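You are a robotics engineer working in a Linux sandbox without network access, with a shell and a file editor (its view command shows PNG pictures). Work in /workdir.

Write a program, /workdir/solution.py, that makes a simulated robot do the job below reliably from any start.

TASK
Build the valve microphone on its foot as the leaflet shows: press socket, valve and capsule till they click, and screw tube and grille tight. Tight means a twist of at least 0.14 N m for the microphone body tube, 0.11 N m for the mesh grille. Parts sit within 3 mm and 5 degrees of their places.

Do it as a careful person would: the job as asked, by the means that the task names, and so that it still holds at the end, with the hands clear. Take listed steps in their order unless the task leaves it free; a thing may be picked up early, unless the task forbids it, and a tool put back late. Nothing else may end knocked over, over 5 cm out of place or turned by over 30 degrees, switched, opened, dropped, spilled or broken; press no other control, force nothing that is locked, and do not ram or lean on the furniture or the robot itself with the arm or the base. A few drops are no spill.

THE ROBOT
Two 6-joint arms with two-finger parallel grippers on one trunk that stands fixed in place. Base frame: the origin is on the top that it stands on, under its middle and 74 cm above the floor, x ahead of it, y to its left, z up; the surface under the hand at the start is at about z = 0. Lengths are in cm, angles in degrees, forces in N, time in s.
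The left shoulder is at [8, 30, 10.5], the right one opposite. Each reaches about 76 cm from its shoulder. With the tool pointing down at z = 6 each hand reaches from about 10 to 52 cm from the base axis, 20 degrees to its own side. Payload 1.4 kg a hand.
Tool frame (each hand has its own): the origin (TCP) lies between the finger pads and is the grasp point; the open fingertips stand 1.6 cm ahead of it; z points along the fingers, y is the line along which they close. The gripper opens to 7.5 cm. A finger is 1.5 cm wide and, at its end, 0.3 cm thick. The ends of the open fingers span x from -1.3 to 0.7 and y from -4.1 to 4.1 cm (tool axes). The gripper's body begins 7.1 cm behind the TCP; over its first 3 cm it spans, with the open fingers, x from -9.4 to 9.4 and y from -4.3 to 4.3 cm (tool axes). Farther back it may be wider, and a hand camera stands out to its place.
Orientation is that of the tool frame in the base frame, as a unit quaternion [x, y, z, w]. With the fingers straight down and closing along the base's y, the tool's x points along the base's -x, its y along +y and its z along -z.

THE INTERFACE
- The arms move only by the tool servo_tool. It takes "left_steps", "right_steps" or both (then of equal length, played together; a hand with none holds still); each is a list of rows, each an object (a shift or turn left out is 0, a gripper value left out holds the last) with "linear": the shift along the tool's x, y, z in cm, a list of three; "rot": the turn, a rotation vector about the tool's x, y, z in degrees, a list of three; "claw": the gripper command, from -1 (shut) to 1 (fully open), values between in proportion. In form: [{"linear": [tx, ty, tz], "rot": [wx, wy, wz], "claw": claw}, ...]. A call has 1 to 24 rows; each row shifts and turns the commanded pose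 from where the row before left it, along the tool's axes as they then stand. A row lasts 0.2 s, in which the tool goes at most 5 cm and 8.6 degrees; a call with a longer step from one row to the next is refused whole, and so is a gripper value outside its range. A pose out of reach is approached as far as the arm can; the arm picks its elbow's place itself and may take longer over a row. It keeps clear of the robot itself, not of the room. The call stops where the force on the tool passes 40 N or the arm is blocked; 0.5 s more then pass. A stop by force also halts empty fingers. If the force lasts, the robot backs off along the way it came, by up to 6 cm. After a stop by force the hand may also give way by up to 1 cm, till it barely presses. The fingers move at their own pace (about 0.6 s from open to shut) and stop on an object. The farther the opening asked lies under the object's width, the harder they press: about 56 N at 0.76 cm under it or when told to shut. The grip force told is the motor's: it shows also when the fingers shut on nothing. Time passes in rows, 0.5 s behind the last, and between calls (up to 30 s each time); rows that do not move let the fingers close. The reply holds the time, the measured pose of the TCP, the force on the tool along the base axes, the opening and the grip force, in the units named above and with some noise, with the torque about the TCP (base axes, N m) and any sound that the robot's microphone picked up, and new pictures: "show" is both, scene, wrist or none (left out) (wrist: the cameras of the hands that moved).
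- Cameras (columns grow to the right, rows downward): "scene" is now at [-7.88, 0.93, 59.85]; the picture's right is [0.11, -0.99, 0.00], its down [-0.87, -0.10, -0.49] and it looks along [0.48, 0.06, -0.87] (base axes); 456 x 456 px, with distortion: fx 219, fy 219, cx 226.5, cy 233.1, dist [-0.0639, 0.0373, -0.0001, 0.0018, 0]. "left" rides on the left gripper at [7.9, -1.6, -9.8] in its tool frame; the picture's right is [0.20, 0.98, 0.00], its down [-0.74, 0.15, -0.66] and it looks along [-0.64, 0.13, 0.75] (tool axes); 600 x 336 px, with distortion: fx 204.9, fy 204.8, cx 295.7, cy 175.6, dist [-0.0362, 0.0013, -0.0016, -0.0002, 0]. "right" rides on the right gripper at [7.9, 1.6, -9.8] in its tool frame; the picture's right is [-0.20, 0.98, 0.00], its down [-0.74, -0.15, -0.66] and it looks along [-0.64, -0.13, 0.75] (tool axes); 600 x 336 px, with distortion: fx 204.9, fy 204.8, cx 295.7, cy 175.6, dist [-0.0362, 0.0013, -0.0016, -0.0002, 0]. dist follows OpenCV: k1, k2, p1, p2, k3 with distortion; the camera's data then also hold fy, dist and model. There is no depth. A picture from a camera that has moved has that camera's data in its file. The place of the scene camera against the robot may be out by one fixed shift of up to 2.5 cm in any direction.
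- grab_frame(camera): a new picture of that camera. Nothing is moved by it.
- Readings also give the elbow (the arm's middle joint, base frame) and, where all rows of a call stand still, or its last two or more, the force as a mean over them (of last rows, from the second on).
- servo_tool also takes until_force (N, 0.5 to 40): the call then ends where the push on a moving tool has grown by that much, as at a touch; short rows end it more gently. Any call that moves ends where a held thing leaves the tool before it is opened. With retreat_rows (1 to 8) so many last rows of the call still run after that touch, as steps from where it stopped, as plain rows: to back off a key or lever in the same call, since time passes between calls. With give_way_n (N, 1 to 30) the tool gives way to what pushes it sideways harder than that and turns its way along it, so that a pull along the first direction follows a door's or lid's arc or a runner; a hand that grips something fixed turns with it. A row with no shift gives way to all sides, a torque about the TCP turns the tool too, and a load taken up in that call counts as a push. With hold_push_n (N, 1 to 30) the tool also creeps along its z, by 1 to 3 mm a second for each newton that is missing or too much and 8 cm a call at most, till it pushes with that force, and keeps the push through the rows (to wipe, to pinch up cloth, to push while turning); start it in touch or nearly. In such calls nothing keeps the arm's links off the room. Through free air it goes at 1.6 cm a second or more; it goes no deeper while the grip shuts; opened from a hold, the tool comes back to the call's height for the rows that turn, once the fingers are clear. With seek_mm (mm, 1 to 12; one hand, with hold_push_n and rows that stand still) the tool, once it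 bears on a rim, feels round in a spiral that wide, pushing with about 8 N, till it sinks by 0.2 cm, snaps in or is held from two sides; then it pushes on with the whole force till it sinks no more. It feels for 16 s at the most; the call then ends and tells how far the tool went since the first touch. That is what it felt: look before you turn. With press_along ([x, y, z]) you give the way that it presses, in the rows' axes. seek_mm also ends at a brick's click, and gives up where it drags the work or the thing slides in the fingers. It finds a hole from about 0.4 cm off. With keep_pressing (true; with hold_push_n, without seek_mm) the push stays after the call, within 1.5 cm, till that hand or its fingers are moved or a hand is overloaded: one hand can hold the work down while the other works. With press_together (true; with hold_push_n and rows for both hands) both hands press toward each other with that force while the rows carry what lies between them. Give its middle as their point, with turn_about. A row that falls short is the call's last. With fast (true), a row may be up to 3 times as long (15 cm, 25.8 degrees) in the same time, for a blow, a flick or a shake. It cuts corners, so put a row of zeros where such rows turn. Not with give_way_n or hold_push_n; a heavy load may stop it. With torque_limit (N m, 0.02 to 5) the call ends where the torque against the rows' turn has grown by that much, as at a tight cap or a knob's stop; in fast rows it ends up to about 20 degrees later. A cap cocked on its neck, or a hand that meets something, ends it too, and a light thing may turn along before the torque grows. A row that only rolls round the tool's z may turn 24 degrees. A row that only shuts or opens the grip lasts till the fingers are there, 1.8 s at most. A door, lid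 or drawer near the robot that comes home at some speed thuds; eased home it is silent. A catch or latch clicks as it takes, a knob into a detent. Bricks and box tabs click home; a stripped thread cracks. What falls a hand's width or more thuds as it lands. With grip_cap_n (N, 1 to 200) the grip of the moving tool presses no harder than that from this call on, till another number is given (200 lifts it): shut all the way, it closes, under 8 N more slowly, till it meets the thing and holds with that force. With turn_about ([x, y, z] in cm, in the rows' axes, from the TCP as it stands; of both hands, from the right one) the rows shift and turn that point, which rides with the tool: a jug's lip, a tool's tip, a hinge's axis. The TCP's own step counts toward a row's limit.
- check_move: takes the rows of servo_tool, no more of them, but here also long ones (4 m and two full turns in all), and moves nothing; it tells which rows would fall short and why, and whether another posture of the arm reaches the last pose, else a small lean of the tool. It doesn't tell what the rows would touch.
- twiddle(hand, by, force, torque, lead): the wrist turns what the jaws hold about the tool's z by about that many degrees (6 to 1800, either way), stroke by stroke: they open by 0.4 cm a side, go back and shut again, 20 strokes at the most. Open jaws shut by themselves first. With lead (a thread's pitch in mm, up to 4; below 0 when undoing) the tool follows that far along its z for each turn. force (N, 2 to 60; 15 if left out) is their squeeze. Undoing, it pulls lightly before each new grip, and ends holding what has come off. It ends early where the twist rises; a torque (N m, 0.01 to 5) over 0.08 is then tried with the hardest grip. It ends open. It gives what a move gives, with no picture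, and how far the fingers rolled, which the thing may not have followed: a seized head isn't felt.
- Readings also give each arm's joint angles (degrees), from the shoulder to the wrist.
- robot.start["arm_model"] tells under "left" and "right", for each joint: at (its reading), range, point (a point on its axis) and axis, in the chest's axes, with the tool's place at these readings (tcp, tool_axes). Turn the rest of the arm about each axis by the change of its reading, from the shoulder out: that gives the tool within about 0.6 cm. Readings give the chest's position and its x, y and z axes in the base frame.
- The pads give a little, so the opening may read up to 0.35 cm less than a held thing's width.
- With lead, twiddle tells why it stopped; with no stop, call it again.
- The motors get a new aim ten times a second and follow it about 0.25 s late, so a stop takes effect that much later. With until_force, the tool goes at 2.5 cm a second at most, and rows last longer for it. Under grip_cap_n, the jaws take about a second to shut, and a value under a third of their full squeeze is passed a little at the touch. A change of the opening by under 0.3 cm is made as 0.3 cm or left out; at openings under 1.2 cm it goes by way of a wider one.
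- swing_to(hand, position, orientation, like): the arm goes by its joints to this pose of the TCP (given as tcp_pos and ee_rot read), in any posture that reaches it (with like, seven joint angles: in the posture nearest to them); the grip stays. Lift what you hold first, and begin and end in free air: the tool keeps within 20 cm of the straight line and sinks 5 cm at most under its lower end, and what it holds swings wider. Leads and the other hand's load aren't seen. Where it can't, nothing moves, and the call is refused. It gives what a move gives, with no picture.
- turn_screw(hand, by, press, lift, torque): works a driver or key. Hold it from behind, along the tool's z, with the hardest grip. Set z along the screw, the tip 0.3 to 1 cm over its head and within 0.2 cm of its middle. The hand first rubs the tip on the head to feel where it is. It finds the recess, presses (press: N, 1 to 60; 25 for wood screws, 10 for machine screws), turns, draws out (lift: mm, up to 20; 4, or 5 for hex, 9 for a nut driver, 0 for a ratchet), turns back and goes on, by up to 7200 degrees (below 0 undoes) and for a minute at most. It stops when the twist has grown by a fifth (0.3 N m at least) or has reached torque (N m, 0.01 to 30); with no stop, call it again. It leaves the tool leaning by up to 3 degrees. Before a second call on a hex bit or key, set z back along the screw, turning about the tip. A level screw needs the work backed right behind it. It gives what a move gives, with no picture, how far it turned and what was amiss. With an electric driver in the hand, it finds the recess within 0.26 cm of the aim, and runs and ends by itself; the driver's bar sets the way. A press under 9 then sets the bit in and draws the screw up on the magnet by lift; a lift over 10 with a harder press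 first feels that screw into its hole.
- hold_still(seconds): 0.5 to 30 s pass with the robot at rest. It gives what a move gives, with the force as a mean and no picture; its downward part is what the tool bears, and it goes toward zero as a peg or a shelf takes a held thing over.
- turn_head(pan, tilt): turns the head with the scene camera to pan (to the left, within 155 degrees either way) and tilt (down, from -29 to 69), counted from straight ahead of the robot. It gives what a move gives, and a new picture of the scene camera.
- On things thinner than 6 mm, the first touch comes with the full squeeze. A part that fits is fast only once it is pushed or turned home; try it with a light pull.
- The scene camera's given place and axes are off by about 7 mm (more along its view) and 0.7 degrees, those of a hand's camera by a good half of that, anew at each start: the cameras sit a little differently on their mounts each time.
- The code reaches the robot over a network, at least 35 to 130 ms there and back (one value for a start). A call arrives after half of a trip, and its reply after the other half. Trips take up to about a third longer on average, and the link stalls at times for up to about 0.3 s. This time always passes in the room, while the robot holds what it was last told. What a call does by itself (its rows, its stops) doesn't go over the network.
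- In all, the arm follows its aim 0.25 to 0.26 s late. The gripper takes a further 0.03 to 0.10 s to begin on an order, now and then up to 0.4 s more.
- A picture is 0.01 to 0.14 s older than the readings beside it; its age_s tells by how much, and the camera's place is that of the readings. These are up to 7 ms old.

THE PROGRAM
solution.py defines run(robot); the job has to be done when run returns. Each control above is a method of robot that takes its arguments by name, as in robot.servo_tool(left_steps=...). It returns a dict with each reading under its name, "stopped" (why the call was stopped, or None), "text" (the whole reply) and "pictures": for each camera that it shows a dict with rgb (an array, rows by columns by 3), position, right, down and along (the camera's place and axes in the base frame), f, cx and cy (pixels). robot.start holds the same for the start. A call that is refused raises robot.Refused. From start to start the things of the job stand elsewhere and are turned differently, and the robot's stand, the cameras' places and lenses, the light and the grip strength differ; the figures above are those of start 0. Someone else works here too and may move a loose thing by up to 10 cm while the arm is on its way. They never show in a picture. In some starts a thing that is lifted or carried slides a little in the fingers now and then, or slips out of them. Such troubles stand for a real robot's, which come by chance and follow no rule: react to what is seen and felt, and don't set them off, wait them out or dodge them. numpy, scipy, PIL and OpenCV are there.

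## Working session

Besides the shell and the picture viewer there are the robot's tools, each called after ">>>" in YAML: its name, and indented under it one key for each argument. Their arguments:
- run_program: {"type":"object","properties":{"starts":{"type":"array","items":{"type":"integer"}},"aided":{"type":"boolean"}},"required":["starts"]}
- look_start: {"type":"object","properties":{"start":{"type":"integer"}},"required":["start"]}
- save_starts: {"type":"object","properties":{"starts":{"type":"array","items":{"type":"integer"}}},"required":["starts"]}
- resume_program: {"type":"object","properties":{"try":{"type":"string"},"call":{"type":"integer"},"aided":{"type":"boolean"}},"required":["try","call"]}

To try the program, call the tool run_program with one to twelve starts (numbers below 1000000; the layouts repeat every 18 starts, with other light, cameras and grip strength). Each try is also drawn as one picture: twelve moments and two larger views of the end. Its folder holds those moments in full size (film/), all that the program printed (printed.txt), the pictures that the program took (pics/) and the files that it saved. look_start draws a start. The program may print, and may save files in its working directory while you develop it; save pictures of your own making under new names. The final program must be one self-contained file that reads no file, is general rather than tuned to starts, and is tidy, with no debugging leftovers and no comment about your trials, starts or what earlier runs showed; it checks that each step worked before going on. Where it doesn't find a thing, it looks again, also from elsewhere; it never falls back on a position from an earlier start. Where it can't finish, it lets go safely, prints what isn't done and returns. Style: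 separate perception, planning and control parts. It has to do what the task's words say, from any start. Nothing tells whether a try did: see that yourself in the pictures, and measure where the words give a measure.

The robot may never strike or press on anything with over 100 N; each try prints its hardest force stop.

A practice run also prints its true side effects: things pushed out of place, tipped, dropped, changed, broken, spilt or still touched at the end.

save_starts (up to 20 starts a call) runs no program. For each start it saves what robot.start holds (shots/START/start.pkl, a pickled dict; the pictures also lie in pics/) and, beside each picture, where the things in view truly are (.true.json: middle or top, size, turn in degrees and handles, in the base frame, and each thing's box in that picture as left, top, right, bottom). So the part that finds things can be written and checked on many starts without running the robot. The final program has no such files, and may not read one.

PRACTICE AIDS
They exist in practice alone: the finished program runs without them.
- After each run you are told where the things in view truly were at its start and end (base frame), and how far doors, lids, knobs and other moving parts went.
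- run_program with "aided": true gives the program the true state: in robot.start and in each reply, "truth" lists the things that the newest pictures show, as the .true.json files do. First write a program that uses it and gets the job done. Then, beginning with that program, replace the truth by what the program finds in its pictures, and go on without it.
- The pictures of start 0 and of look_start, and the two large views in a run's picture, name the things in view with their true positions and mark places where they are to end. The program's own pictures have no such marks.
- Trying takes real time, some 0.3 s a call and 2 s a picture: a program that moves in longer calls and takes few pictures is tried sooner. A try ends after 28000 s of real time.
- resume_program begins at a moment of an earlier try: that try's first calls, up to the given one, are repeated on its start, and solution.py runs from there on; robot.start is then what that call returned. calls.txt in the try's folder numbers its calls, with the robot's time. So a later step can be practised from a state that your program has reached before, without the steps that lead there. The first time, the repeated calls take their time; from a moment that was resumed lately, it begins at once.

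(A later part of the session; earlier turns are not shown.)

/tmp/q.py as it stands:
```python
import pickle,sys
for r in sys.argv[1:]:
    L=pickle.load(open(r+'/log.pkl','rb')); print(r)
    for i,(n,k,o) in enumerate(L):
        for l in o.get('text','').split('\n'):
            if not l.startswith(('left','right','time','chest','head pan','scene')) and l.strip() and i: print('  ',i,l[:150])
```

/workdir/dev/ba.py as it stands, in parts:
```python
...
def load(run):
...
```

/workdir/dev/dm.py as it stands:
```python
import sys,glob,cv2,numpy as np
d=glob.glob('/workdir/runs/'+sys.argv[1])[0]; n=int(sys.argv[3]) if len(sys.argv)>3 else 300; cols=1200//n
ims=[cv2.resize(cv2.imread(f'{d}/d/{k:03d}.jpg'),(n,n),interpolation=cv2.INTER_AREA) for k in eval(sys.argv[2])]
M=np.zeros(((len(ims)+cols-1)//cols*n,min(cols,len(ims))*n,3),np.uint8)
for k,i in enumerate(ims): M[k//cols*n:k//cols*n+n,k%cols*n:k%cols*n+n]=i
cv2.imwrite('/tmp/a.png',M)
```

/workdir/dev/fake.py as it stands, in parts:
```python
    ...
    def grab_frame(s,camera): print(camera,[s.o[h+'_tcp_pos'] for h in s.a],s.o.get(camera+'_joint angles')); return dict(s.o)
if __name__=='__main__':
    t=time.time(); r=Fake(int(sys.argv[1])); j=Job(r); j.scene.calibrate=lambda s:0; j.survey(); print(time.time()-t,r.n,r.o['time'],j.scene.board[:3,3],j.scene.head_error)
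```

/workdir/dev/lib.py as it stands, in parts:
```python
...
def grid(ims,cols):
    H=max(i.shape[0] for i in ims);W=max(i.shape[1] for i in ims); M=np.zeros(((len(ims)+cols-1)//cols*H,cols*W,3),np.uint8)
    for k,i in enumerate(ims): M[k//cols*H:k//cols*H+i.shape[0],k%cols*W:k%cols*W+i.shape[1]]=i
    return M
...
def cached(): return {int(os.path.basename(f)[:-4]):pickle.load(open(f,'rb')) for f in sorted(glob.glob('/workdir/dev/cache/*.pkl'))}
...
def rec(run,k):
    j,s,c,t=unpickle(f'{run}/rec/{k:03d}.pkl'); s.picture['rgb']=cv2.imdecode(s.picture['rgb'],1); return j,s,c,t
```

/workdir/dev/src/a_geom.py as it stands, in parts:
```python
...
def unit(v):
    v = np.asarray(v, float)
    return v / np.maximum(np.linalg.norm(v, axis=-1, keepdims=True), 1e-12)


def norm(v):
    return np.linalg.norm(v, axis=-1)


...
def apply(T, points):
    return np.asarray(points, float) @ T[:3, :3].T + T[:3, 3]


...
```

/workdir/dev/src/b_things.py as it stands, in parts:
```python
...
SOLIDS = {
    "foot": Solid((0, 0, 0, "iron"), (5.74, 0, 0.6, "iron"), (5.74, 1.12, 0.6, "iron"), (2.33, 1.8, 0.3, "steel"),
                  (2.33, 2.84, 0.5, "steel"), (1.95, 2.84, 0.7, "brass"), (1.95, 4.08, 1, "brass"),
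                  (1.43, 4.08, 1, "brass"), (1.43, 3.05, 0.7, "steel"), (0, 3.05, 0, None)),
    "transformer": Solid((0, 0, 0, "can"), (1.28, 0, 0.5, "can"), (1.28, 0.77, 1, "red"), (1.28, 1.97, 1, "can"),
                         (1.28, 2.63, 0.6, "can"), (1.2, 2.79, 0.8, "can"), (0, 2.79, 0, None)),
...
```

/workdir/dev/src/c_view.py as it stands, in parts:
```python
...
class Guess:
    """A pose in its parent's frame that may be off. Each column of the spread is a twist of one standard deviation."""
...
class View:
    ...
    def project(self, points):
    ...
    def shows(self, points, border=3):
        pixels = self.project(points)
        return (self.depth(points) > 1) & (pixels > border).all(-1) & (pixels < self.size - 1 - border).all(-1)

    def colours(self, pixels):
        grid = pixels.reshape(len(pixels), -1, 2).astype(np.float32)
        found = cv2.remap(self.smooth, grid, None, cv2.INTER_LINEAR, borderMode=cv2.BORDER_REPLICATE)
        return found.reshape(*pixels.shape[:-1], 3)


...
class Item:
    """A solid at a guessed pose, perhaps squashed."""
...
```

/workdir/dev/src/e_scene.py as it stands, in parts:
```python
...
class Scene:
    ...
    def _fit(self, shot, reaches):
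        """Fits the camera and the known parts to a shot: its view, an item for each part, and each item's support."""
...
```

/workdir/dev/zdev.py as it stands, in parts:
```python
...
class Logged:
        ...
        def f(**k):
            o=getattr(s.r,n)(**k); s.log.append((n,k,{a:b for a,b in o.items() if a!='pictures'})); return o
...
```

```bash
cd /workdir/runs; python /tmp/q.py 026_start1 026_start2 026_start3 026_start6 026_start8| cut -c1-60 | tr '\n' ';'; echo; python - <<'E'
import pickle
L=pickle.load(open('/workdir/runs/026_start1/log.pkl','rb'))
for i in list(range(517,575))+list(range(920,962)):
    o=L[i][2]; t={x['name']:x for x in o.get('truth',[])}
    c=t.get('microphone capsule'); f=t.get('microphone foot'); tu=t.get('microphone body tube')
    if i<535 or c or i>=950: print(i,o['right_tcp_pos'],o['right_wrist_force'],o['right_width'],o['right_finger_force'],c and (c['centre'],c['tilt']),f and (f['centre'],f['tilt']),tu and tu['centre'])
E
grep -h -B8 -A3 "heard" 026_start[236]/steps.txt | grep "bear" | cut -c1-80 | tr '\n' ';' | cut -c1-3500
```

```text
026_start1;   92 heard: snap;   198 heard: snap;   534 heard: snap;   924 heard: pop;   956 heard: snap;   1257 stopped in row 2 (left hand): the held thing left th;026_start2;   78 heard: snap;   164 heard: snap;   532 heard: snap;   868 stopped in row 2 (right hand): the held thing left th;026_start3;   97 heard: snap;   178 heard: snap;   582 heard: snap;   873 stopped in row 2 (left hand): the held thing left the;026_start6;   99 heard: snap;   216 heard: snap;   244 stopped in row 1 (right hand): the held thing left th;   602 heard: snap;   603 heard: pop;   899 stopped in row 1 (left hand): the held thing left the;026_start8;   76 heard: snap;
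517 [28.64, -1.54, 18.86] [-1.6, 0.0, 1.6] 3.07 60.4 ([28.6, -1.2, 17.2], 1) ([28.4, -1.3, 3.2], 0) [28.4, -1.3, 9.5]
518 [28.17, -1.43, 17.71] [4.0, 3.2, 3.0] 3.07 60.1 ([28.3, -1.3, 15.9], 1) ([28.4, -1.3, 3.2], 0) [28.4, -1.3, 9.5]
519 [28.14, -1.38, 17.7] [1.8, 1.9, 1.8] 3.07 60.1 ([28.2, -1.2, 15.9], 1) ([28.4, -1.3, 3.2], 0) [28.4, -1.3, 9.5]
520 [28.2, -1.45, 17.83] [2.2, 4.8, 1.9] 3.07 60.2 ([28.3, -1.3, 16.1], 1) ([28.4, -1.3, 3.2], 0) [28.4, -1.3, 9.5]
521 [28.19, -1.46, 17.83] [3.9, 2.5, 2.0] 3.07 59.9 ([28.3, -1.3, 16.1], 1) ([28.4, -1.3, 3.2], 0) [28.4, -1.3, 9.5]
522 [28.29, -1.35, 16.98] [0.0, -1.9, 0.4] 3.07 60.1 ([28.4, -1.2, 15.3], 2) ([28.4, -1.3, 3.2], 0) [28.4, -1.3, 9.5]
523 [28.33, -1.54, 16.76] [2.8, 2.3, 4.7] 3.07 60.0 ([28.3, -1.3, 15.0], 1) ([28.4, -1.3, 3.2], 0) [28.4, -1.3, 9.5]
524 [28.31, -1.58, 16.62] [-0.1, 1.3, 10.4] 3.07 59.8 ([28.3, -1.3, 15.0], 0) ([28.4, -1.3, 3.2], 0) [28.4, -1.3, 9.5]
525 [28.32, -1.6, 16.58] [-0.3, 0.1, 13.5] 3.07 59.9 ([28.3, -1.3, 15.0], 0) ([28.4, -1.3, 3.2], 0) [28.4, -1.3, 9.5]
526 [28.32, -1.63, 16.49] [-0.1, 0.0, 19.3] 3.07 60.0 ([28.4, -1.3, 15.0], 0) ([28.4, -1.3, 3.2], 0) [28.4, -1.3, 9.5]
527 [28.19, -1.76, 16.3] [-1.9, 0.6, 21.1] 3.07 60.2 ([28.4, -1.3, 15.0], 0) ([28.4, -1.3, 3.2], 0) [28.4, -1.3, 9.5]
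528 [28.17, -1.81, 15.81] [-0.6, 0.1, 23.6] 3.07 60.1 ([28.4, -1.3, 14.9], 0) ([28.4, -1.3, 3.2], 0) [28.4, -1.3, 9.5]
529 [28.15, -1.8, 15.73] [-0.1, -0.2, 29.1] 3.07 60.0 ([28.4, -1.3, 14.9], 1) ([28.4, -1.3, 3.1], 0) [28.4, -1.3, 9.5]
530 [28.13, -1.82, 15.69] [-0.5, -0.3, 33.0] 3.07 59.4 ([28.4, -1.3, 14.9], 1) ([28.4, -1.3, 3.1], 0) [28.4, -1.3, 9.5]
531 [28.13, -1.84, 15.66] [-1.1, -0.3, 36.8] 3.07 59.6 ([28.4, -1.3, 14.9], 1) ([28.4, -1.3, 3.1], 0) [28.4, -1.3, 9.5]
532 [28.26, -1.49, 16.63] [-1.6, -4.8, 0.6] 3.07 59.9 ([28.4, -1.3, 15.0], 1) ([28.4, -1.3, 3.2], 0) [28.4, -1.3, 9.5]
533 [28.26, -1.49, 16.64] [-2.6, -3.4, 0.1] 3.07 60.4 ([28.4, -1.3, 15.0], 1) ([28.4, -1.3, 3.2], 0) [28.4, -1.3, 9.5]
534 [28.31, -1.47, 16.4] [0.1, -0.9, 0.3] 4.59 0.1 ([28.4, -1.3, 14.9], 0) ([28.4, -1.3, 3.2], 0) [28.4, -1.3, 9.5]
535 [27.57, -3.08, 20.19] [-0.9, 0.2, -2.2] 4.59 0.0 ([28.4, -1.3, 14.9], 0) ([28.4, -1.3, 3.2], 0) [28.4, -1.3, 9.5]
536 [27.57, -3.1, 20.2] [-0.2, 0.4, -2.4] 4.59 0.2 ([28.4, -1.3, 14.9], 0) ([28.4, -1.3, 3.2], 0) [28.4, -1.3, 9.5]
537 [27.59, -3.09, 20.24] [-1.0, 0.4, -1.7] 2.48 0.0 ([28.4, -1.3, 14.9], 0) ([28.4, -1.3, 3.2], 0) [28.4, -1.3, 9.5]
538 [27.63, -2.38, 20.06] [-2.1, -3.8, -3.6] 2.48 0.0 ([28.4, -1.3, 14.9], 0) ([28.4, -1.3, 3.2], 0) [28.4, -1.3, 9.5]
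539 [27.61, -2.4, 20.06] [-3.0, -3.5, -3.3] 2.48 0.0 ([28.4, -1.3, 14.9], 0) ([28.4, -1.3, 3.2], 0) [28.4, -1.3, 9.5]
540 [27.61, -2.39, 20.07] [-2.2, -3.6, -3.4] 2.48 0.1 ([28.4, -1.3, 14.9], 0) ([28.4, -1.3, 3.2], 0) [28.4, -1.3, 9.5]
541 [27.93, -2.22, 18.9] [-0.6, -0.1, 1.5] 2.48 0.1 ([28.4, -1.3, 14.9], 0) ([28.4, -1.3, 3.2], 0) [28.4, -1.3, 9.5]
542 [27.93, -2.22, 18.89] [-0.6, -1.4, 1.6] 2.48 0.1 ([28.4, -1.3, 14.9], 0) ([28.4, -1.3, 3.2], 0) [28.4, -1.3, 9.5]
543 [28.09, -1.91, 18.34] [-0.2, 0.8, 1.3] 2.48 0.1 ([28.4, -1.3, 14.9], 0) ([28.4, -1.3, 3.2], 0) [28.4, -1.3, 9.5]
544 [28.06, -1.92, 18.23] [1.8, 3.7, 2.0] 2.48 0.1 ([28.4, -1.3, 14.9], 0) ([28.4, -1.3, 3.2], 0) [28.4, -1.3, 9.5]
545 [28.13, -2.01, 18.16] [2.7, 3.7, 0.8] 2.48 0.1 ([28.4, -1.3, 14.9], 0) ([28.4, -1.3, 3.2], 0) [28.4, -1.3, 9.5]
546 [28.14, -2.02, 18.16] [2.4, 3.4, 2.3] 2.48 0.1 ([28.4, -1.3, 14.9], 0) ([28.4, -1.3, 3.2], 0) [28.4, -1.3, 9.5]
547 [28.06, -2.0, 17.96] [1.8, 2.0, 9.3] 2.48 0.1 ([28.4, -1.3, 14.9], 0) ([28.4, -1.3, 3.2], 0) [28.4, -1.3, 9.5]
548 [28.02, -1.97, 17.95] [2.0, 1.5, 10.8] 2.48 0.1 ([28.4, -1.3, 14.9], 0) ([28.4, -1.3, 3.2], 0) [28.4, -1.3, 9.5]
549 [27.98, -1.98, 17.91] [0.0, 0.7, 12.2] 2.48 0.0 ([28.4, -1.3, 14.9], 0) ([28.4, -1.3, 3.2], 0) [28.4, -1.3, 9.5]
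550 [27.94, -1.97, 17.86] [0.3, 0.2, 14.7] 2.48 0.1 ([28.4, -1.3, 14.9], 0) ([28.4, -1.3, 3.2], 0) [28.4, -1.3, 9.5]
551 [27.93, -1.99, 17.79] [0.1, 0.6, 20.2] 2.48 0.1 ([28.4, -1.3, 14.9], 0) ([28.4, -1.3, 3.2], 0) [28.4, -1.3, 9.5]
552 [27.86, -2.02, 17.68] [-1.6, -1.2, 21.2] 2.48 0.0 ([28.4, -1.3, 14.9], 0) ([28.4, -1.3, 3.2], 0) [28.4, -1.3, 9.5]
553 [27.8, -1.99, 17.29] [1.1, 1.2, 26.7] 2.48 0.1 ([28.4, -1.3, 14.9], 0) ([28.4, -1.3, 3.1], 0) [28.4, -1.3, 9.5]
554 [27.77, -2.03, 17.18] [0.6, 0.9, 29.8] 2.48 0.1 ([28.4, -1.3, 14.9], 0) ([28.4, -1.3, 3.1], 0) [28.4, -1.3, 9.5]
555 [27.74, -2.03, 17.13] [0.9, 0.1, 34.6] 2.48 0.1 ([28.4, -1.3, 14.9], 0) ([28.4, -1.3, 3.1], 0) [28.4, -1.3, 9.5]
556 [27.69, -2.05, 17.09] [-0.3, 0.5, 37.3] 2.48 0.1 ([28.4, -1.3, 14.9], 0) ([28.4, -1.3, 3.1], 0) [28.4, -1.3, 9.5]
557 [27.9, -1.91, 18.0] [0.6, -0.2, 4.9] 2.48 0.8 ([28.4, -1.3, 14.9], 0) ([28.4, -1.3, 3.2], 0) [28.4, -1.3, 9.5]
558 [27.88, -1.99, 19.77] [-2.9, -3.0, -3.7] 2.48 0.0 ([28.4, -1.3, 14.9], 0) ([28.4, -1.3, 3.2], 0) [28.4, -1.3, 9.5]
559 [27.87, -1.99, 19.76] [-2.5, -4.7, -4.0] 2.48 0.0 ([28.4, -1.3, 14.9], 0) ([28.4, -1.3, 3.2], 0) [28.4, -1.3, 9.5]
560 [27.76, -2.16, 20.58] [-2.7, -3.6, -3.4] 2.48 0.0 ([28.4, -1.3, 14.9], 0) ([28.4, -1.3, 3.2], 0) [28.4, -1.3, 9.5]
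561 [27.8, -2.2, 20.6] [-0.4, 0.8, 0.2] 5.29 0.1 ([28.4, -1.3, 14.9], 0) ([28.4, -1.3, 3.2], 0) [28.4, -1.3, 9.5]
562 [27.57, -2.53, 19.52] [2.2, 2.3, 2.3] 5.29 0.0 ([28.4, -1.3, 14.9], 0) ([28.4, -1.3, 3.2], 0) [28.4, -1.3, 9.5]
563 [27.58, -2.53, 19.52] [1.3, 2.3, 1.7] 5.29 0.1 ([28.4, -1.3, 14.9], 0) ([28.4, -1.3, 3.2], 0) [28.4, -1.3, 9.5]
564 [27.58, -2.53, 19.51] [1.4, 4.0, 2.3] 5.29 0.0 ([28.4, -1.3, 14.9], 0) ([28.4, -1.3, 3.2], 0) [28.4, -1.3, 9.5]
565 [28.15, -1.84, 17.54] [-0.7, 0.1, 1.1] 5.29 0.1 ([28.4, -1.3, 14.9], 0) ([28.4, -1.3, 3.2], 0) [28.4, -1.3, 9.5]
566 [28.19, -1.8, 17.54] [-1.4, -0.6, 1.7] 5.29 0.1 ([28.4, -1.3, 14.9], 0) ([28.4, -1.3, 3.2], 0) [28.4, -1.3, 9.5]
567 [28.24, -1.42, 16.68] [1.1, -0.6, 1.6] 5.29 0.0 ([28.4, -1.3, 14.9], 0) ([28.4, -1.3, 3.2], 0) [28.4, -1.3, 9.5]
568 [28.25, -1.42, 16.67] [0.7, -0.7, 1.9] 5.29 0.1 ([28.4, -1.3, 14.9], 0) ([28.4, -1.3, 3.2], 0) [28.4, -1.3, 9.5]
569 [28.32, -1.41, 16.68] [0.1, -0.4, 3.1] 3.15 59.6 ([28.4, -1.3, 14.9], 0) ([28.4, -1.3, 3.2], 0) [28.4, -1.3, 9.5]
570 [28.33, -1.43, 16.82] [-2.0, -3.1, -14.5] 3.15 60.0 ([28.4, -1.3, 14.9], 0) ([28.4, -1.3, 3.2], 0) [28.4, -1.3, 9.5]
571 [27.35, -2.82, 17.24] [-0.7, -1.4, -17.1] 3.15 60.1 ([27.2, -2.7, 15.2], 2) ([27.0, -3.1, 3.5], 2) [27.1, -2.9, 9.8]
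572 [27.35, -2.81, 17.26] [0.2, -1.7, -16.8] 3.11 60.1 ([27.2, -2.7, 15.2], 2) ([27.0, -3.1, 3.5], 2) [27.1, -2.9, 9.8]
573 [27.35, -2.79, 17.29] [-0.9, -1.1, -17.6] 3.11 59.9 ([27.2, -2.7, 15.3], 2) ([27.0, -3.1, 3.5], 2) [27.1, -2.9, 9.8]
574 [27.22, -2.99, 17.1] [4.0, 5.1, -9.4] 3.11 60.5 ([27.1, -2.9, 15.1], 2) ([26.9, -3.2, 3.3], 2) [27.0, -3.0, 9.7]
920 [27.64, -45.06, 23.99] [1.1, -0.4, 1.1] 2.48 0.0 ([29.9, -2.3, 14.9], 0) ([29.9, -2.3, 3.2], 0) [29.9, -2.3, 9.5]
921 [27.64, -45.07, 23.99] [1.6, -0.6, 1.2] 2.48 0.1 ([29.9, -2.3, 14.9], 0) ([29.9, -2.3, 3.2], 0) [29.9, -2.3, 9.5]
922 [27.64, -45.07, 23.99] [1.9, -0.8, 0.7] 2.48 0.1 ([29.9, -2.3, 14.9], 0) ([29.9, -2.3, 3.2], 0) [29.9, -2.3, 9.5]
923 [27.63, -45.07, 23.99] [1.2, -0.2, 0.2] 2.48 0.2 ([29.9, -2.3, 14.9], 0) ([29.9, -2.3, 3.2], 0) [29.9, -2.3, 9.5]
924 [27.63, -45.07, 23.99] [0.5, -0.3, 0.4] 2.48 0.0 ([29.9, -2.3, 17.1], 1) ([29.9, -2.3, 3.2], 0) [29.9, -2.3, 9.5]
925 [27.63, -45.07, 23.99] [1.0, 0.6, 1.0] 2.48 0.0 ([29.9, -2.3, 17.1], 1) ([29.9, -2.3, 3.2], 0) [29.9, -2.3, 9.5]
926 [27.63, -45.07, 23.98] [0.7, -0.5, 1.7] 2.48 0.0 ([29.9, -2.3, 17.1], 1) ([29.9, -2.3, 3.2], 0) [29.9, -2.3, 9.5]
927 [27.63, -45.07, 23.98] [1.3, 0.2, 0.0] 2.48 0.0 ([29.8, -2.5, 15.9], 1) ([29.9, -2.3, 3.2], 0) [29.9, -2.3, 9.5]
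928 [27.62, -45.07, 23.98] [0.9, -0.1, 1.3] 2.48 0.1 ([29.9, -2.6, 16.3], 1) ([29.9, -2.3, 3.2], 0) [29.9, -2.3, 9.5]
929 [27.62, -45.07, 23.98] [1.0, 0.6, 0.2] 2.48 0.1 ([29.7, -2.4, 16.0], 1) ([29.9, -2.3, 3.2], 0) [29.9, -2.3, 9.5]
930 [27.62, -45.07, 23.98] [1.8, 0.0, 1.3] 2.48 0.0 ([29.9, -2.6, 16.4], 1) ([29.9, -2.3, 3.2], 0) [29.9, -2.3, 9.5]
931 [27.62, -45.07, 23.98] [0.2, 0.6, 1.6] 2.48 0.1 ([30.0, -2.4, 16.2], 0) ([29.9, -2.3, 3.2], 0) [29.9, -2.3, 9.5]
932 [27.62, -45.07, 23.98] [1.2, 0.3, 0.0] 2.48 0.1 ([30.0, -2.5, 16.0], 0) ([29.9, -2.3, 3.2], 0) [29.9, -2.3, 9.5]
933 [27.62, -45.07, 23.98] [1.0, -0.2, 0.9] 2.48 0.0 ([30.0, -2.5, 15.9], 0) ([29.9, -2.3, 3.2], 0) [29.9, -2.3, 9.5]
934 [27.62, -45.07, 23.98] [0.5, 0.3, 1.1] 2.48 0.1 ([29.8, -2.6, 15.9], 1) ([29.9, -2.3, 3.2], 0) [29.9, -2.3, 9.5]
935 [27.62, -45.08, 23.98] [0.6, -0.6, 1.1] 2.48 0.0 ([29.8, -2.4, 15.7], 1) ([29.9, -2.3, 3.2], 0) [29.9, -2.3, 9.5]
936 [27.62, -45.09, 23.96] [0.8, 0.0, 0.8] 2.48 0.0 ([29.8, -2.3, 15.6], 1) ([29.9, -2.3, 3.2], 0) [29.9, -2.3, 9.5]
937 [27.62, -45.09, 23.95] [1.0, 0.1, -0.3] 2.48 0.0 ([30.0, -2.6, 16.3], 1) ([29.9, -2.3, 3.2], 0) [29.9, -2.3, 9.5]
938 [27.62, -45.09, 23.95] [1.2, 0.3, 0.6] 2.48 0.1 ([29.8, -2.4, 15.9], 1) ([29.9, -2.3, 3.2], 0) [29.9, -2.3, 9.5]
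939 [27.62, -45.09, 23.95] [1.0, -0.4, 1.1] 2.48 0.1 ([29.8, -2.4, 15.9], 1) ([29.9, -2.3, 3.2], 0) [29.9, -2.3, 9.5]
940 [27.62, -45.09, 23.95] [1.1, -0.5, 0.2] 2.48 0.3 ([30.1, -2.7, 16.3], 1) ([29.9, -2.3, 3.2], 0) [29.9, -2.3, 9.5]
941 [27.62, -45.09, 23.95] [1.0, -0.4, 1.3] 2.48 0.0 ([29.9, -2.6, 16.0], 1) ([29.9, -2.3, 3.2], 0) [29.9, -2.3, 9.5]
942 [27.62, -45.09, 23.95] [1.0, 0.4, 0.8] 2.48 0.1 ([29.8, -2.4, 15.7], 1) ([29.9, -2.3, 3.2], 0) [29.9, -2.3, 9.5]
943 [27.62, -45.09, 23.95] [0.7, -0.9, 1.8] 2.48 0.1 ([29.8, -2.5, 16.0], 1) ([29.9, -2.3, 3.2], 0) [29.9, -2.3, 9.5]
944 [27.62, -45.09, 23.95] [1.4, 0.4, 0.4] 2.48 0.0 ([30.0, -2.6, 16.1], 1) ([29.9, -2.3, 3.2], 0) [29.9, -2.3, 9.5]
945 [27.62, -45.09, 23.95] [0.5, -0.7, -0.2] 2.48 0.1 ([29.8, -2.6, 16.0], 0) ([29.9, -2.3, 3.2], 0) [29.9, -2.3, 9.5]
946 [27.62, -45.09, 23.95] [1.1, 0.9, 1.0] 2.48 0.1 ([29.8, -2.6, 16.0], 0) ([29.9, -2.3, 3.2], 0) [29.9, -2.3, 9.5]
947 [27.61, -45.09, 23.95] [0.7, -0.6, 0.8] 2.48 0.2 ([29.9, -2.6, 16.0], 0) ([29.9, -2.3, 3.2], 0) [29.9, -2.3, 9.5]
948 [27.61, -45.09, 23.95] [1.1, -0.8, 1.2] 2.48 0.0 ([29.9, -2.5, 16.0], 1) ([29.9, -2.3, 3.2], 0) [29.9, -2.3, 9.5]
949 [27.61, -45.09, 23.95] [0.3, 0.0, 0.2] 2.48 0.1 ([29.9, -2.5, 16.0], 1) ([29.9, -2.3, 3.2], 0) [29.9, -2.3, 9.5]
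950 [27.61, -45.09, 23.95] [0.4, -0.2, 0.6] 2.48 0.0 ([29.9, -2.5, 15.6], 1) ([29.9, -2.3, 3.2], 0) [29.9, -2.3, 9.5]
951 [27.61, -45.09, 23.95] [0.1, -0.1, 0.1] 2.48 0.1 ([29.9, -2.4, 15.0], 0) ([29.9, -2.3, 3.2], 0) [29.9, -2.3, 9.5]
952 [27.61, -45.09, 23.95] [0.4, 0.3, -0.3] 2.48 0.1 ([29.9, -2.4, 15.0], 0) ([29.9, -2.3, 3.2], 0) [29.9, -2.3, 9.5]
953 [27.61, -45.09, 23.95] [1.5, 0.5, 1.2] 2.48 0.2 ([29.9, -2.4, 15.0], 0) ([29.9, -2.3, 3.2], 0) [29.9, -2.3, 9.5]
954 [27.61, -45.09, 23.95] [-0.1, 0.3, 0.1] 2.48 0.0 ([29.9, -2.4, 15.0], 0) ([29.9, -2.3, 3.2], 0) [29.9, -2.3, 9.5]
955 [27.61, -45.09, 23.95] [0.6, 0.5, 1.1] 2.48 0.0 ([29.9, -2.4, 15.0], 0) ([29.9, -2.3, 3.2], 0) [29.9, -2.3, 9.5]
956 [27.61, -45.09, 23.95] [1.6, -0.2, -0.1] 2.48 0.1 ([29.9, -2.3, 14.9], 0) ([29.9, -2.3, 3.2], 0) [29.9, -2.3, 9.5]
957 [27.61, -45.09, 23.95] [0.5, -1.0, -0.4] 2.48 0.1 ([29.9, -2.3, 14.9], 0) ([29.9, -2.3, 3.2], 0) [29.9, -2.3, 9.5]
958 [27.61, -45.09, 23.95] [-0.2, 0.4, 0.8] 2.48 0.1 ([29.9, -2.3, 14.9], 0) ([29.9, -2.3, 3.2], 0) [29.9, -2.3, 9.5]
959 [27.61, -45.09, 23.95] [1.2, 0.9, 0.4] 2.48 0.0 ([29.9, -2.3, 14.9], 0) ([29.9, -2.3, 3.2], 0) [29.9, -2.3, 9.5]
960 [27.61, -45.09, 23.95] [1.0, -0.7, 1.0] 2.48 0.1 ([29.9, -2.3, 14.9], 0) ([29.9, -2.3, 3.2], 0) [29.9, -2.3, 9.5]
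961 [27.61, -45.09, 23.95] [0.2, -0.2, 0.1] 2.48 0.2 ([29.9, -2.3, 14.9], 0) ([29.9, -2.3, 3.2], 0) [29.9, -2.3, 9.5]
  76  149.4   bear 0.00 8N [0.14 5.69 0.38] ;  77  150.5   bear 0.00 11N [0.11 5.51 0.31] ;  78  151.7   bear 0.00 13N [0.11 5.25 0.26] heard: snap; 160  286.2   bear 0.00 8N [0.24 6.43 0.87] ; 161  287.5   bear 0.00 11N [0.27 6.37 1.21] ; 162  288.7   bear 0.00 14N [0.32 6.35 1.13] ; 163  290.0   bear 0.00 17N [0.43 6.21 1.31] ; 164  291.2   bear 0.00 19N [0.65 5.91 1.93] heard: snap; 528  819.6   bear 0.23 3N [ 0.15 12.83  1.05] ; 529  820.9   bear 0.00 8N [ 0.17 12.79  1.03] ; 530  822.0   bear 0.00 11N [ 0.18 12.78  1.09] ; 531  823.2   bear 0.00 15N [ 0.16 12.56  1.06] ; 532  824.4   bear 0.00 18N [ 0.37 12.2   1.36] heard: snap;  94  188.4   bear 0.05 3N [0.09 5.81 0.34] ;  95  189.6   bear 0.00 8N [0.08 5.61 0.31] ;  96  190.7   bear 0.00 11N [0.08 5.53 0.28] ;  97  191.9   bear 0.00 13N [0.07 5.23 0.33] heard: snap; 173  328.9   bear 0.12 3N [0.16 6.58 0.48] ; 174  330.2   bear 0.00 8N [0.33 6.46 0.99] ; 175  331.6   bear 0.00 11N [0.43 6.41 1.16] ; 176  332.9   bear 0.00 14N [0.51 6.35 1.36] ; 177  334.2   bear 0.00 17N [0.56 6.31 1.45] ; 178  335.6   bear 0.00 19N [0.71 6.14 1.62] heard: snap;  96  173.3   bear 0.11 3N [0.16 5.79 0.57] ;  97  174.7   bear 0.00 8N [0.16 5.71 0.57] ;  98  175.8   bear 0.00 11N [0.18 5.58 0.49] ;  99  177.0   bear 0.00 13N [0.16 5.23 0.49] heard: snap; 211  377.4   bear 0.00 8N [0.05 6.43 0.35] ; 212  378.6   bear 0.00 11N [0.06 6.3  0.18] ; 213  379.7   bear 0.00 14N [0.14 6.2  0.14] ; 214  380.9   bear 0.00 17N [0.24 6.06 0.28] ; 215  382.1   bear 0.00 19N [0.39 5.71 0.84] ; 216  383.2   bear 0.00 22N [0.44 5.43 0.84] heard: snap; 598  963.9   bear 0.46 3N [ 0.16 12.79  0.25] ; 599  965.3   bear 0.00 8N [ 0.2  12.66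  0.18] ; 600  966.5   bear 0.00 11N [ 0.23 12.59  0.22] ; 601  967.7   bear 0.00 15N [ 0.27 12.48  0.3 ] ; 602  968.8   bear 0.00 18N [ 0.41 12.28  0.57] heard: snap;
```

```bash
cd /workdir/runs; cat > /tmp/q.py <<'E'
import pickle,sys
def show(r,rng,name,h=None):
    L=pickle.load(open(f'/workdir/runs/{r}/log.pkl','rb')); print(r)
    for i in rng:
        n,k,o=L[i]; h='left' if 'left_steps' in k else 'right'
        t={x['name']:x for x in o.get('truth',[])}; c=[x for n_,x in t.items() if name in n_]
        print(i,h[0],o[h+'_tcp_pos'],o[h+'_wrist_force'],o[h+'_torque'],o[h+'_width'],c and (c[0]['centre'],c[0]['tilt']),[l for l in o['text'].split('\n') if 'heard' in l])
show('026_start6',range(597,608),'capsule'); show('026_start2',range(530,536),'capsule'); show('026_start3',range(578,586),'capsule');show('026_start6',range(213,220),'glass')
print([ (x['name'],{k:v for k,v in x.items() if k not in('name','size','box')}) for x in pickle.load(open('/workdir/runs/026_start6/log.pkl','rb'))[606][2]['truth'] if 'capsule' in x['name']])
E
python /tmp/q.py; tail -30 026_start6/printed.txt | cut -c1-300
```

```text
026_start6
597 r [30.1, 1.39, 17.52] [0.2, -0.9, 1.4] [-0.07, -0.02, -0.06] 3.11 ([30.5, 0.8, 15.5], 1) []
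598 r [29.95, 1.3, 17.11] [2.8, 2.8, 6.1] [-0.07, 0.0, 0.01] 3.11 ([30.4, 0.7, 15.1], 1) []
599 r [29.86, 1.31, 16.93] [-1.1, -1.5, 10.1] [-0.01, 0.03, 0.04] 3.11 ([30.4, 0.7, 15.0], 1) []
600 r [29.85, 1.29, 16.86] [0.3, 0.8, 12.7] [-0.05, 0.02, 0.01] 3.11 ([30.4, 0.7, 15.0], 1) []
601 r [29.8, 1.27, 16.79] [-0.1, 0.8, 17.5] [-0.1, 0.01, 0.01] 3.11 ([30.4, 0.7, 15.0], 1) []
602 r [29.66, 1.22, 16.59] [0.5, 0.4, 20.8] [-0.08, 0.1, 0.05] 3.11 ([30.4, 0.7, 15.0], 0) ['heard: snap']
603 r [29.82, 1.39, 17.08] [2.1, 0.2, 11.4] [-0.07, 0.08, 0.02] 3.11 ([30.4, 0.7, 15.0], 0) ['heard: pop']
604 r [29.81, 1.37, 17.14] [0.4, 0.8, 1.5] [0.0, 0.04, 0.02] 3.11 ([30.4, 0.7, 15.1], 1) []
605 r [29.8, 1.39, 17.13] [0.0, 0.0, -0.3] [0.01, -0.03, 0.01] 4.61 ([30.4, 0.7, 15.1], 0) []
606 r [29.06, -0.05, 20.81] [-0.7, 0.0, -2.4] [0.02, -0.02, -0.05] 4.61 ([30.4, 0.7, 15.1], 0) []
607 r [29.05, -0.06, 20.82] [-0.3, 0.0, -1.3] [0.01, -0.06, -0.09] 4.61 ([30.4, 0.7, 15.1], 0) []
026_start2
530 l [25.92, 14.81, 16.11] [0.4, -0.7, 15.7] [0.0, -0.1, -0.02] 3.12 ([25.7, 13.7, 15.0], 0) []
531 l [25.95, 14.84, 15.89] [0.2, -0.6, 18.6] [-0.01, -0.11, -0.02] 3.12 ([25.7, 13.7, 15.0], 0) []
532 l [25.85, 14.98, 15.59] [0.4, 0.1, 21.8] [-0.04, -0.1, -0.07] 3.12 ([25.7, 13.8, 14.9], 0) ['heard: snap']
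533 l [25.86, 14.72, 16.07] [-2.5, 1.8, 1.3] [-0.06, 0.09, -0.02] 3.12 ([25.7, 13.8, 14.9], 0) []
534 l [25.86, 14.72, 16.07] [-1.3, 1.9, 2.3] [-0.06, 0.12, -0.06] 3.12 ([25.7, 13.8, 14.9], 0) []
535 l [25.91, 14.73, 15.94] [-0.9, 0.9, -0.4] [0.0, 0.04, -0.04] 4.52 ([25.7, 13.8, 14.9], 0) []
026_start3
578 l [25.45, 14.36, 17.44] [2.0, -1.0, 8.9] [0.01, 0.0, -0.02] 2.5 ([25.9, 12.8, 15.0], 1) []
579 l [25.45, 14.35, 17.42] [0.7, -1.4, 10.9] [0.02, -0.01, -0.02] 2.5 ([26.0, 12.7, 15.0], 1) []
580 l [25.33, 14.37, 17.31] [0.9, 0.0, 13.8] [-0.03, -0.09, 0.0] 2.5 ([25.9, 12.8, 15.0], 3) []
581 l [25.37, 14.42, 17.31] [0.0, -0.3, 15.5] [0.02, -0.08, -0.01] 2.5 ([25.9, 12.8, 15.0], 3) []
582 l [25.4, 14.41, 17.23] [0.2, 0.1, 19.7] [-0.07, -0.1, 0.01] 2.53 ([26.0, 12.8, 14.9], 0) ['heard: snap']
583 l [25.44, 14.36, 17.35] [-0.4, -0.4, 2.6] [-0.06, -0.05, -0.07] 2.53 ([26.0, 12.8, 14.9], 0) []
584 l [25.44, 14.23, 17.59] [-2.5, 1.2, -2.2] [-0.02, -0.08, 0.0] 2.53 ([26.0, 12.8, 14.9], 0) []
585 l [25.01, 14.57, 19.41] [-1.9, 1.7, -3.7] [0.04, -0.07, 0.01] 2.53 ([26.0, 12.8, 14.9], 0) []
026_start6
213 l [31.14, 1.49, 10.54] [2.0, 0.5, 18.3] [0.01, -0.05, 0.0] 1.99 ([30.6, 0.6, 10.2], 2) []
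214 l [31.05, 1.55, 10.4] [0.0, 0.7, 19.9] [-0.08, -0.07, 0.0] 1.99 ([30.6, 0.6, 10.2], 1) []
215 l [30.93, 1.59, 10.01] [0.2, 1.3, 22.0] [-0.17, -0.05, 0.01] 1.99 ([30.6, 0.6, 10.2], 1) []
216 l [30.94, 1.67, 9.75] [-0.8, 1.1, 25.1] [-0.13, -0.05, -0.01] 1.99 ([30.6, 0.6, 10.1], 1) ['heard: snap']
217 l [31.24, 1.29, 10.77] [-3.4, 0.8, 0.4] [0.0, -0.02, 0.02] 1.99 ([30.6, 0.6, 10.2], 1) []
218 l [31.24, 1.29, 10.77] [-3.4, 1.1, 0.9] [-0.04, -0.02, 0.04] 1.99 ([30.6, 0.6, 10.2], 1) []
219 l [31.09, 1.43, 10.55] [-1.1, 0.7, 0.1] [-0.07, 0.01, 0.01] 3.39 ([30.6, 0.7, 10.2], 0) []
[('microphone capsule', {'centre': [30.4, 0.7, 15.1], 'yaw': -141.0, 'tilt': 0, 'foot_top_z': [14.0, 16.2]})]
transformer: the tube is not where it was
valve: the left hand cannot reach
valve: the valve is not where it was
tube: the tube has slipped out of the fingers
done ['foam'] calls 926 time 1451.8 cpu 85
```

```bash
cd /workdir/dev; cat seed.py c4.py mk.py; ls ../runs/025_start0/ ../runs/025_start10 | head -5; ls ../runs/02[56]_*/rec -d; python dm.py 026_start8 "[19,20,21,22,26,28,29,30,36,37,38,39]" 300
```

```text
TRUE_NAMES={'microphone foot':'foot','output transformer':'transformer','valve socket':'socket','glass valve':'valve','microphone body tube':'tube','microphone capsule':'capsule','mesh grille':'grille','foam pop shield':'foam'}
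def true_board(truth):
    b=[t for t in truth if 'board' in t['name']][0]
    return pose(np.array(b['centre'])*[1,1,0],rot([0,0,b['yaw']+90]))
def seed_from_truth(sc,shots,truth,tb,verbose=False,only=None):
    """poses of parts from the true middles, bearings by edge search"""
    M=sc.board@inv(tb); views=[]
    for s in shots:
        v=sc.view(s,0.05); adjust([(v,l,v.blockers) for l in sc.landmarks()],(4,2))
        v.guess=Guess(v.T); views.append(v)
    for t in sorted([t for t in truth if t['name'] in TRUE_NAMES],key=lambda t:-max(t['size'])):
        p=sc.parts[TRUE_NAMES[t['name']]]; c=apply(M,t['centre']); tilt=t.get('tilt',0); L=p.solid.length
        if only and p.name not in only: continue
        if p.name=='valve': L=5.2-0.6
        others=[Item(q.solid,Guess(q.T)) for q in sc.standing() if q is not p]
        vs=[v for v in views if v.shows(c,10)]; best=[]
        for b in (range(0,360,15 if tilt>60 else 45) if tilt>3 else [0]):
            a=np.sin(np.radians(tilt))*heading(b)+np.cos(np.radians(tilt))*Z; T=along(c-a*L/2,a)
            sig=[.3,.3,.05,0,0,0] if tilt<=3 else [.3,.3,.05,1,1,8] if tilt>85 and p.name in('tube','valve') else [.3,.3,.2,6,6,6]
            it=Item(p.solid,Guess(T,p.spread(T,sig)))
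            su=adjust([(v,it,v.blockers+others) for v in vs],(4,2))[it]; best.append((su[0],b,it,sig))
        best.sort(key=lambda e:-e[0]); su,b,it,sig=best[0]
        su=adjust([(v,it,v.blockers+others) for v in vs],(4,2,2))[it]
        p.put(it.guess.T,None,np.array(sig)/3,np.array(sig)/5)
        if verbose: print(f'{p.name:12s} tilt {tilt:5.1f} suit {su[0]:.2f} n {su[1]:4.0f} 2nd',[(round(float(e[0]),2),e[1]) for e in best[:4]],'off',p.middle-c,'axis',p.T[:3,2],'bear %.0f'%bearing(p.T[:3,2]))
    return views
from lib import *
C=cached(); sel=[int(a) for a in sys.argv[1].split(',')] if ',' in sys.argv[1] else sorted(C)[int(sys.argv[1])::2]
for n in sel:
    c=C[n]; sc=Scene([]); sc.board,sc.origin=c['board'],c['origin']; t0=time.time()
    cv=[sc._canvas(v,{}) for v in c['views']]
    t1=time.time(); out=[]
    for name in LARGEST_FIRST:
        p=sc.parts[name]; f=Search(sc,p,cv).at_rest(sc.board[:3,3],60)
        if not f or not f.sure: out.append(name+' NONE'+(' %.1f c%.2f e%.2f'%f[:3] if f else '')); continue
        p.put(f.local,None,f.doubt)
        for k in cv: k.add(name,Item(p.solid,Guess(p.T)))
        T=c['poses'][name]; e=norm(p.middle-apply(T,Z*p.solid.length/2)); a=angle_between(T[:3,2],p.T[:3,2])
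        out.append('%s%s %.2f %.2f'%(name[:2],' !!%.1f,%d'%(e,a) if e>.3 or a>6 else '',f.colour,f.edges))
    print(n,'%.0fs'%(time.time()-t0),'|'.join(out).replace('0.','.'),flush=True)
from lib import *
ds=sorted(os.path.dirname(f) for f in glob.glob('../runs/*/shots.pkl'))
for d in ds[int(sys.argv[1])::2]:
    n=int(d.split('start')[1]); j,shots,log=load_survey(d); tr={x['name']:x for l in log for x in l[2].get('truth',[])}
    tb=true_board(tr.values()); views=seed_from_truth(j.scene,shots,list(tr.values()),tb)
    M=j.scene.board@inv(tb)
    for v,s in zip(views,shots):
        v.name=s.hand.name if s.hand else 'scene'
        for b in v.blockers:
            if isinstance(b,Fingers): b.guess=Guess(b.guess.T)
    pickle.dump(dict(views=views,board=j.scene.board,origin=j.scene.origin,poses={k:p.local for k,p in j.scene.parts.items()},true={NAMES[k]:apply(M,t['centre']) for k,t in tr.items() if k in NAMES}),open(f'cache/{n}.pkl','wb'))
    print(n,[round(float(norm(p.middle-apply(M,[t for t in tr.values() if NAMES.get(t['name'])==k][0]['centre']))),2) for k,p in j.scene.parts.items()],flush=True)
../runs/025_start0/:
calls.txt
ck.txt
ck_103.pkl
ck_128.pkl
../runs/026_start1/rec
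../runs/026_start15/rec
../runs/026_start2/rec
../runs/026_start3/rec
../runs/026_start6/rec
../runs/026_start8/rec
```

View /tmp/a.png

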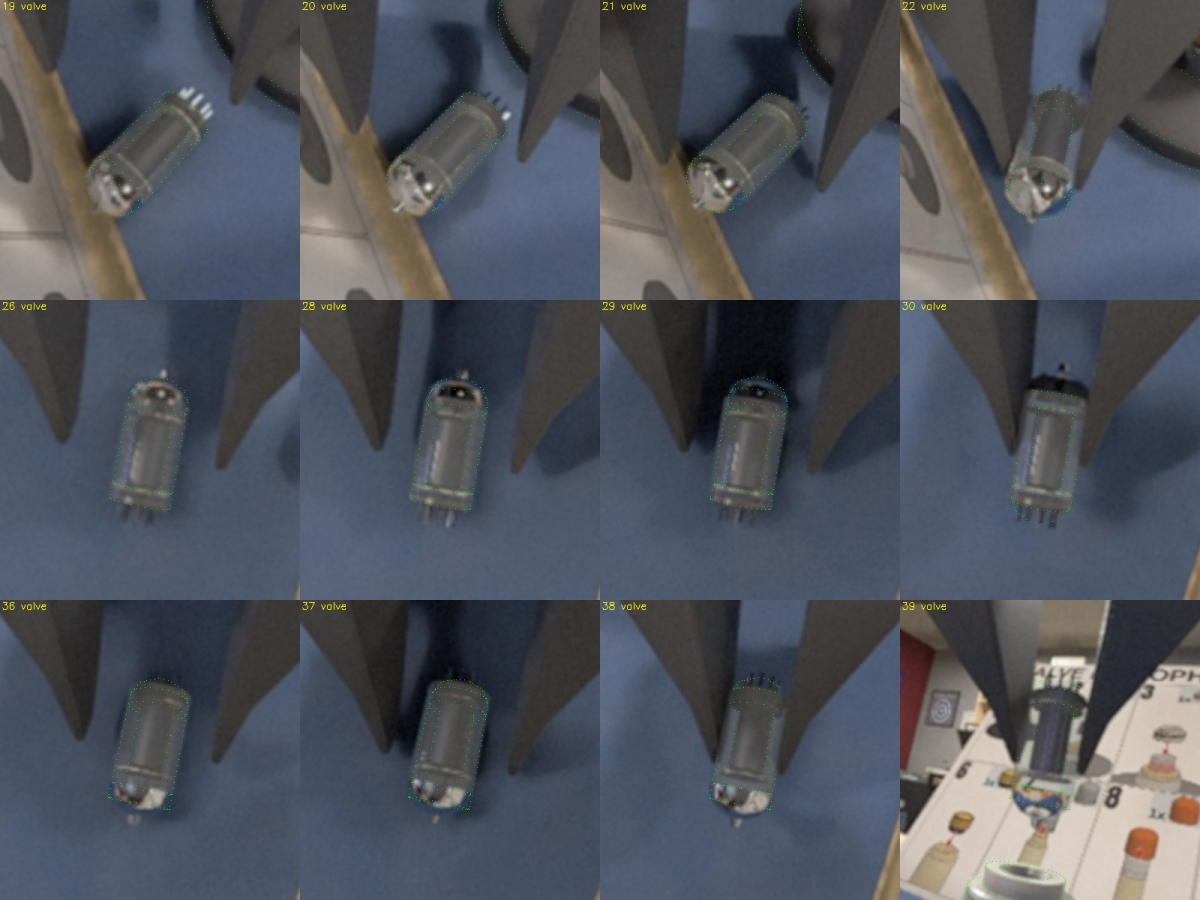

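```bash
cd /workdir/dev; export OMP_NUM_THREADS=1; mkdir -p vd; cat > vd1.py <<'E'
# collects valve sightings: (tag, view, T, held, blockers)
from lib import *
def freeze(v,T,tag,held,others):
    w=copy.copy(v); w.guess=Guess(v.T); bl=[]
    for b in v.blockers:
        if isinstance(b,Fingers): b=copy.copy(b); b.guess=Guess(b.guess.T)
        bl.append(b)
    w.blockers=bl+[Item(o.solid,Guess(o.T)) for o in others]; w.smooth=None
    return dict(tag=tag,view=w,T=T,held=held)
if sys.argv[1]=='cache':
    out=[]
    for n,c in cached().items():
        T=c['poses']['valve']; others=[Item(SOLIDS[k],Guess(P)) for k,P in c['poses'].items() if k!='valve']
        for i,v in enumerate(c['views']):
            if v.shows(apply(T,[0*Z,5.2*Z]),4).all() and norm(T[:3,3]-v.eye)<36: out.append(freeze(v,T,f'c{n}.{i}',False,others))
    pickle.dump(out,open('vd/cache.pkl','wb')); print(len(out))
else:
  for d in sorted(glob.glob('/workdir/runs/'+sys.argv[1])):
    r=os.path.basename(d); out=[]
    for k in range(len(glob.glob(d+'/rec/*'))-1):
        j,s,c,t=rec(r,k); p=j.scene.parts['valve']
        if p.done: break
        if not p.known or not s.hand or (p.held and p.bearer is not s.hand): continue
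        v,items,sup=j.scene._fit(s,(8,4,2,2)); T=items[p].T
        if v.shows(apply(T,[0*Z,5.2*Z]),4).all() and norm(T[:3,3]-v.eye)<36 and sup[p]>.18: out.append(freeze(v,T,f'{r[1:3]}s{r[9:]}.{k}',p.held,[i for q,i in items.items() if q is not p]))
    pickle.dump(out,open(f'vd/{r}.pkl','wb')); print(r,len(out))
E
cat > vd2.py <<'E'
from lib import *
def load(pat):
    S=[s for f in sorted(glob.glob('/workdir/dev/vd/'+pat+'.pkl')) for s in pickle.load(open(f,'rb'))]
    for s in S: s['view'].smooth=cv2.GaussianBlur(s['view'].rgb.astype(np.float32),(0,0),.6)
    return S
def strip(s,k=14):
    v,T=s['view'],s['T']; a=T[:3,2]; m=apply(T,2.6*Z); side=unit(np.cross(a,m-v.eye))
    h,x=np.mgrid[3.6:-3.6:-1/k,-1.5:1.5:1/k]; P=m+h[...,None]*a+x[...,None]*side
    im=(255*(v.colours(v.project(P))/255)**.75).astype(np.uint8)[...,::-1].copy()
    return im
if __name__=='__main__':
    S=load(sys.argv[1]); ims=[]
    for s in S[int(sys.argv[2]) if len(sys.argv)>2 else 0:][:168]:
        im=cv2.copyMakeBorder(strip(s,16),12,0,0,2,0); cv2.putText(im,s['tag'].split('s')[-1],(0,9),0,.33,(0,255,255),1); ims.append(im)
    cv2.imwrite('/tmp/a.png',grid(ims,24)); print(len(S))
E
python vd1.py cache & python vd1.py '026_start[12368]'; wait; python vd2.py '*'
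```

```text
40
026_start1 38
026_start2 24
026_start3 34
026_start6 46
026_start8 47
229
```

View /tmp/a.png

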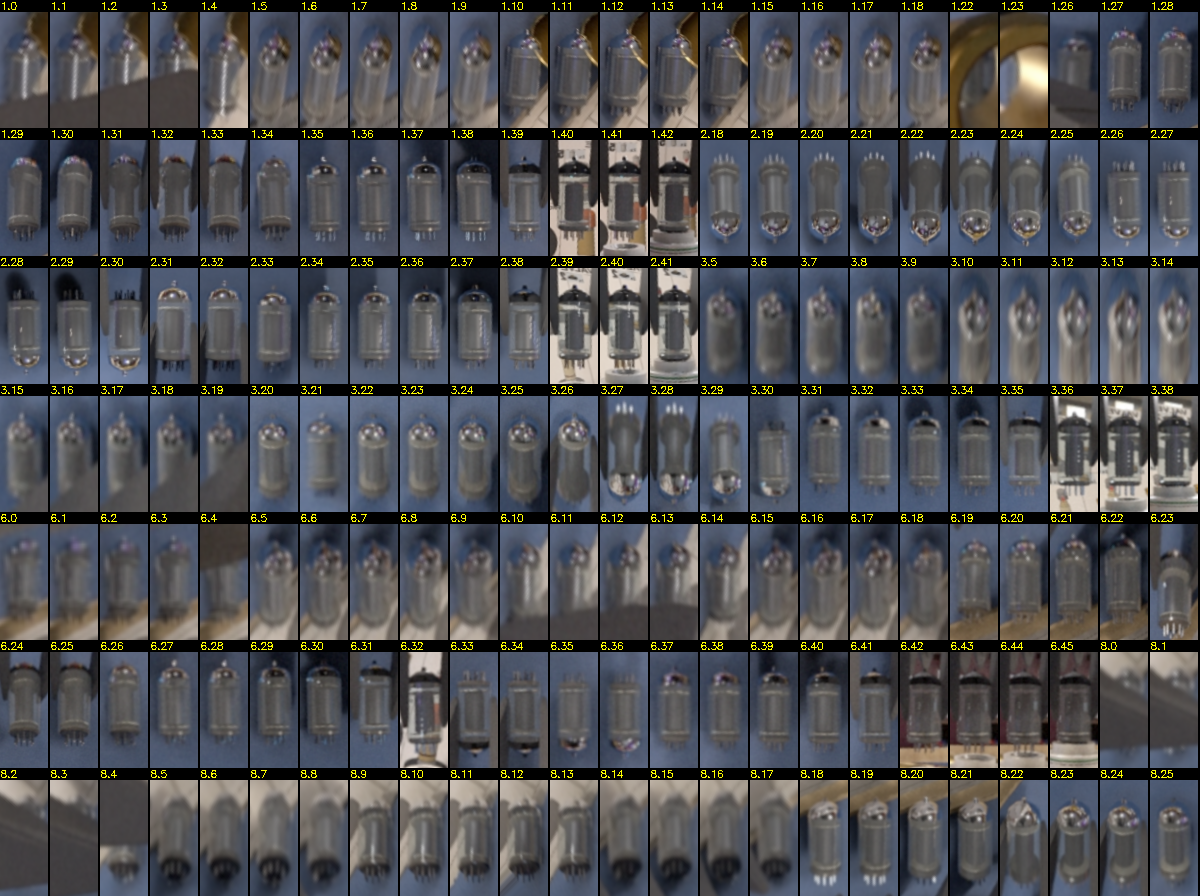

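```bash
cd /workdir/dev; export OMP_NUM_THREADS=1; python vd2.py '*' 168
```

```text
229
```

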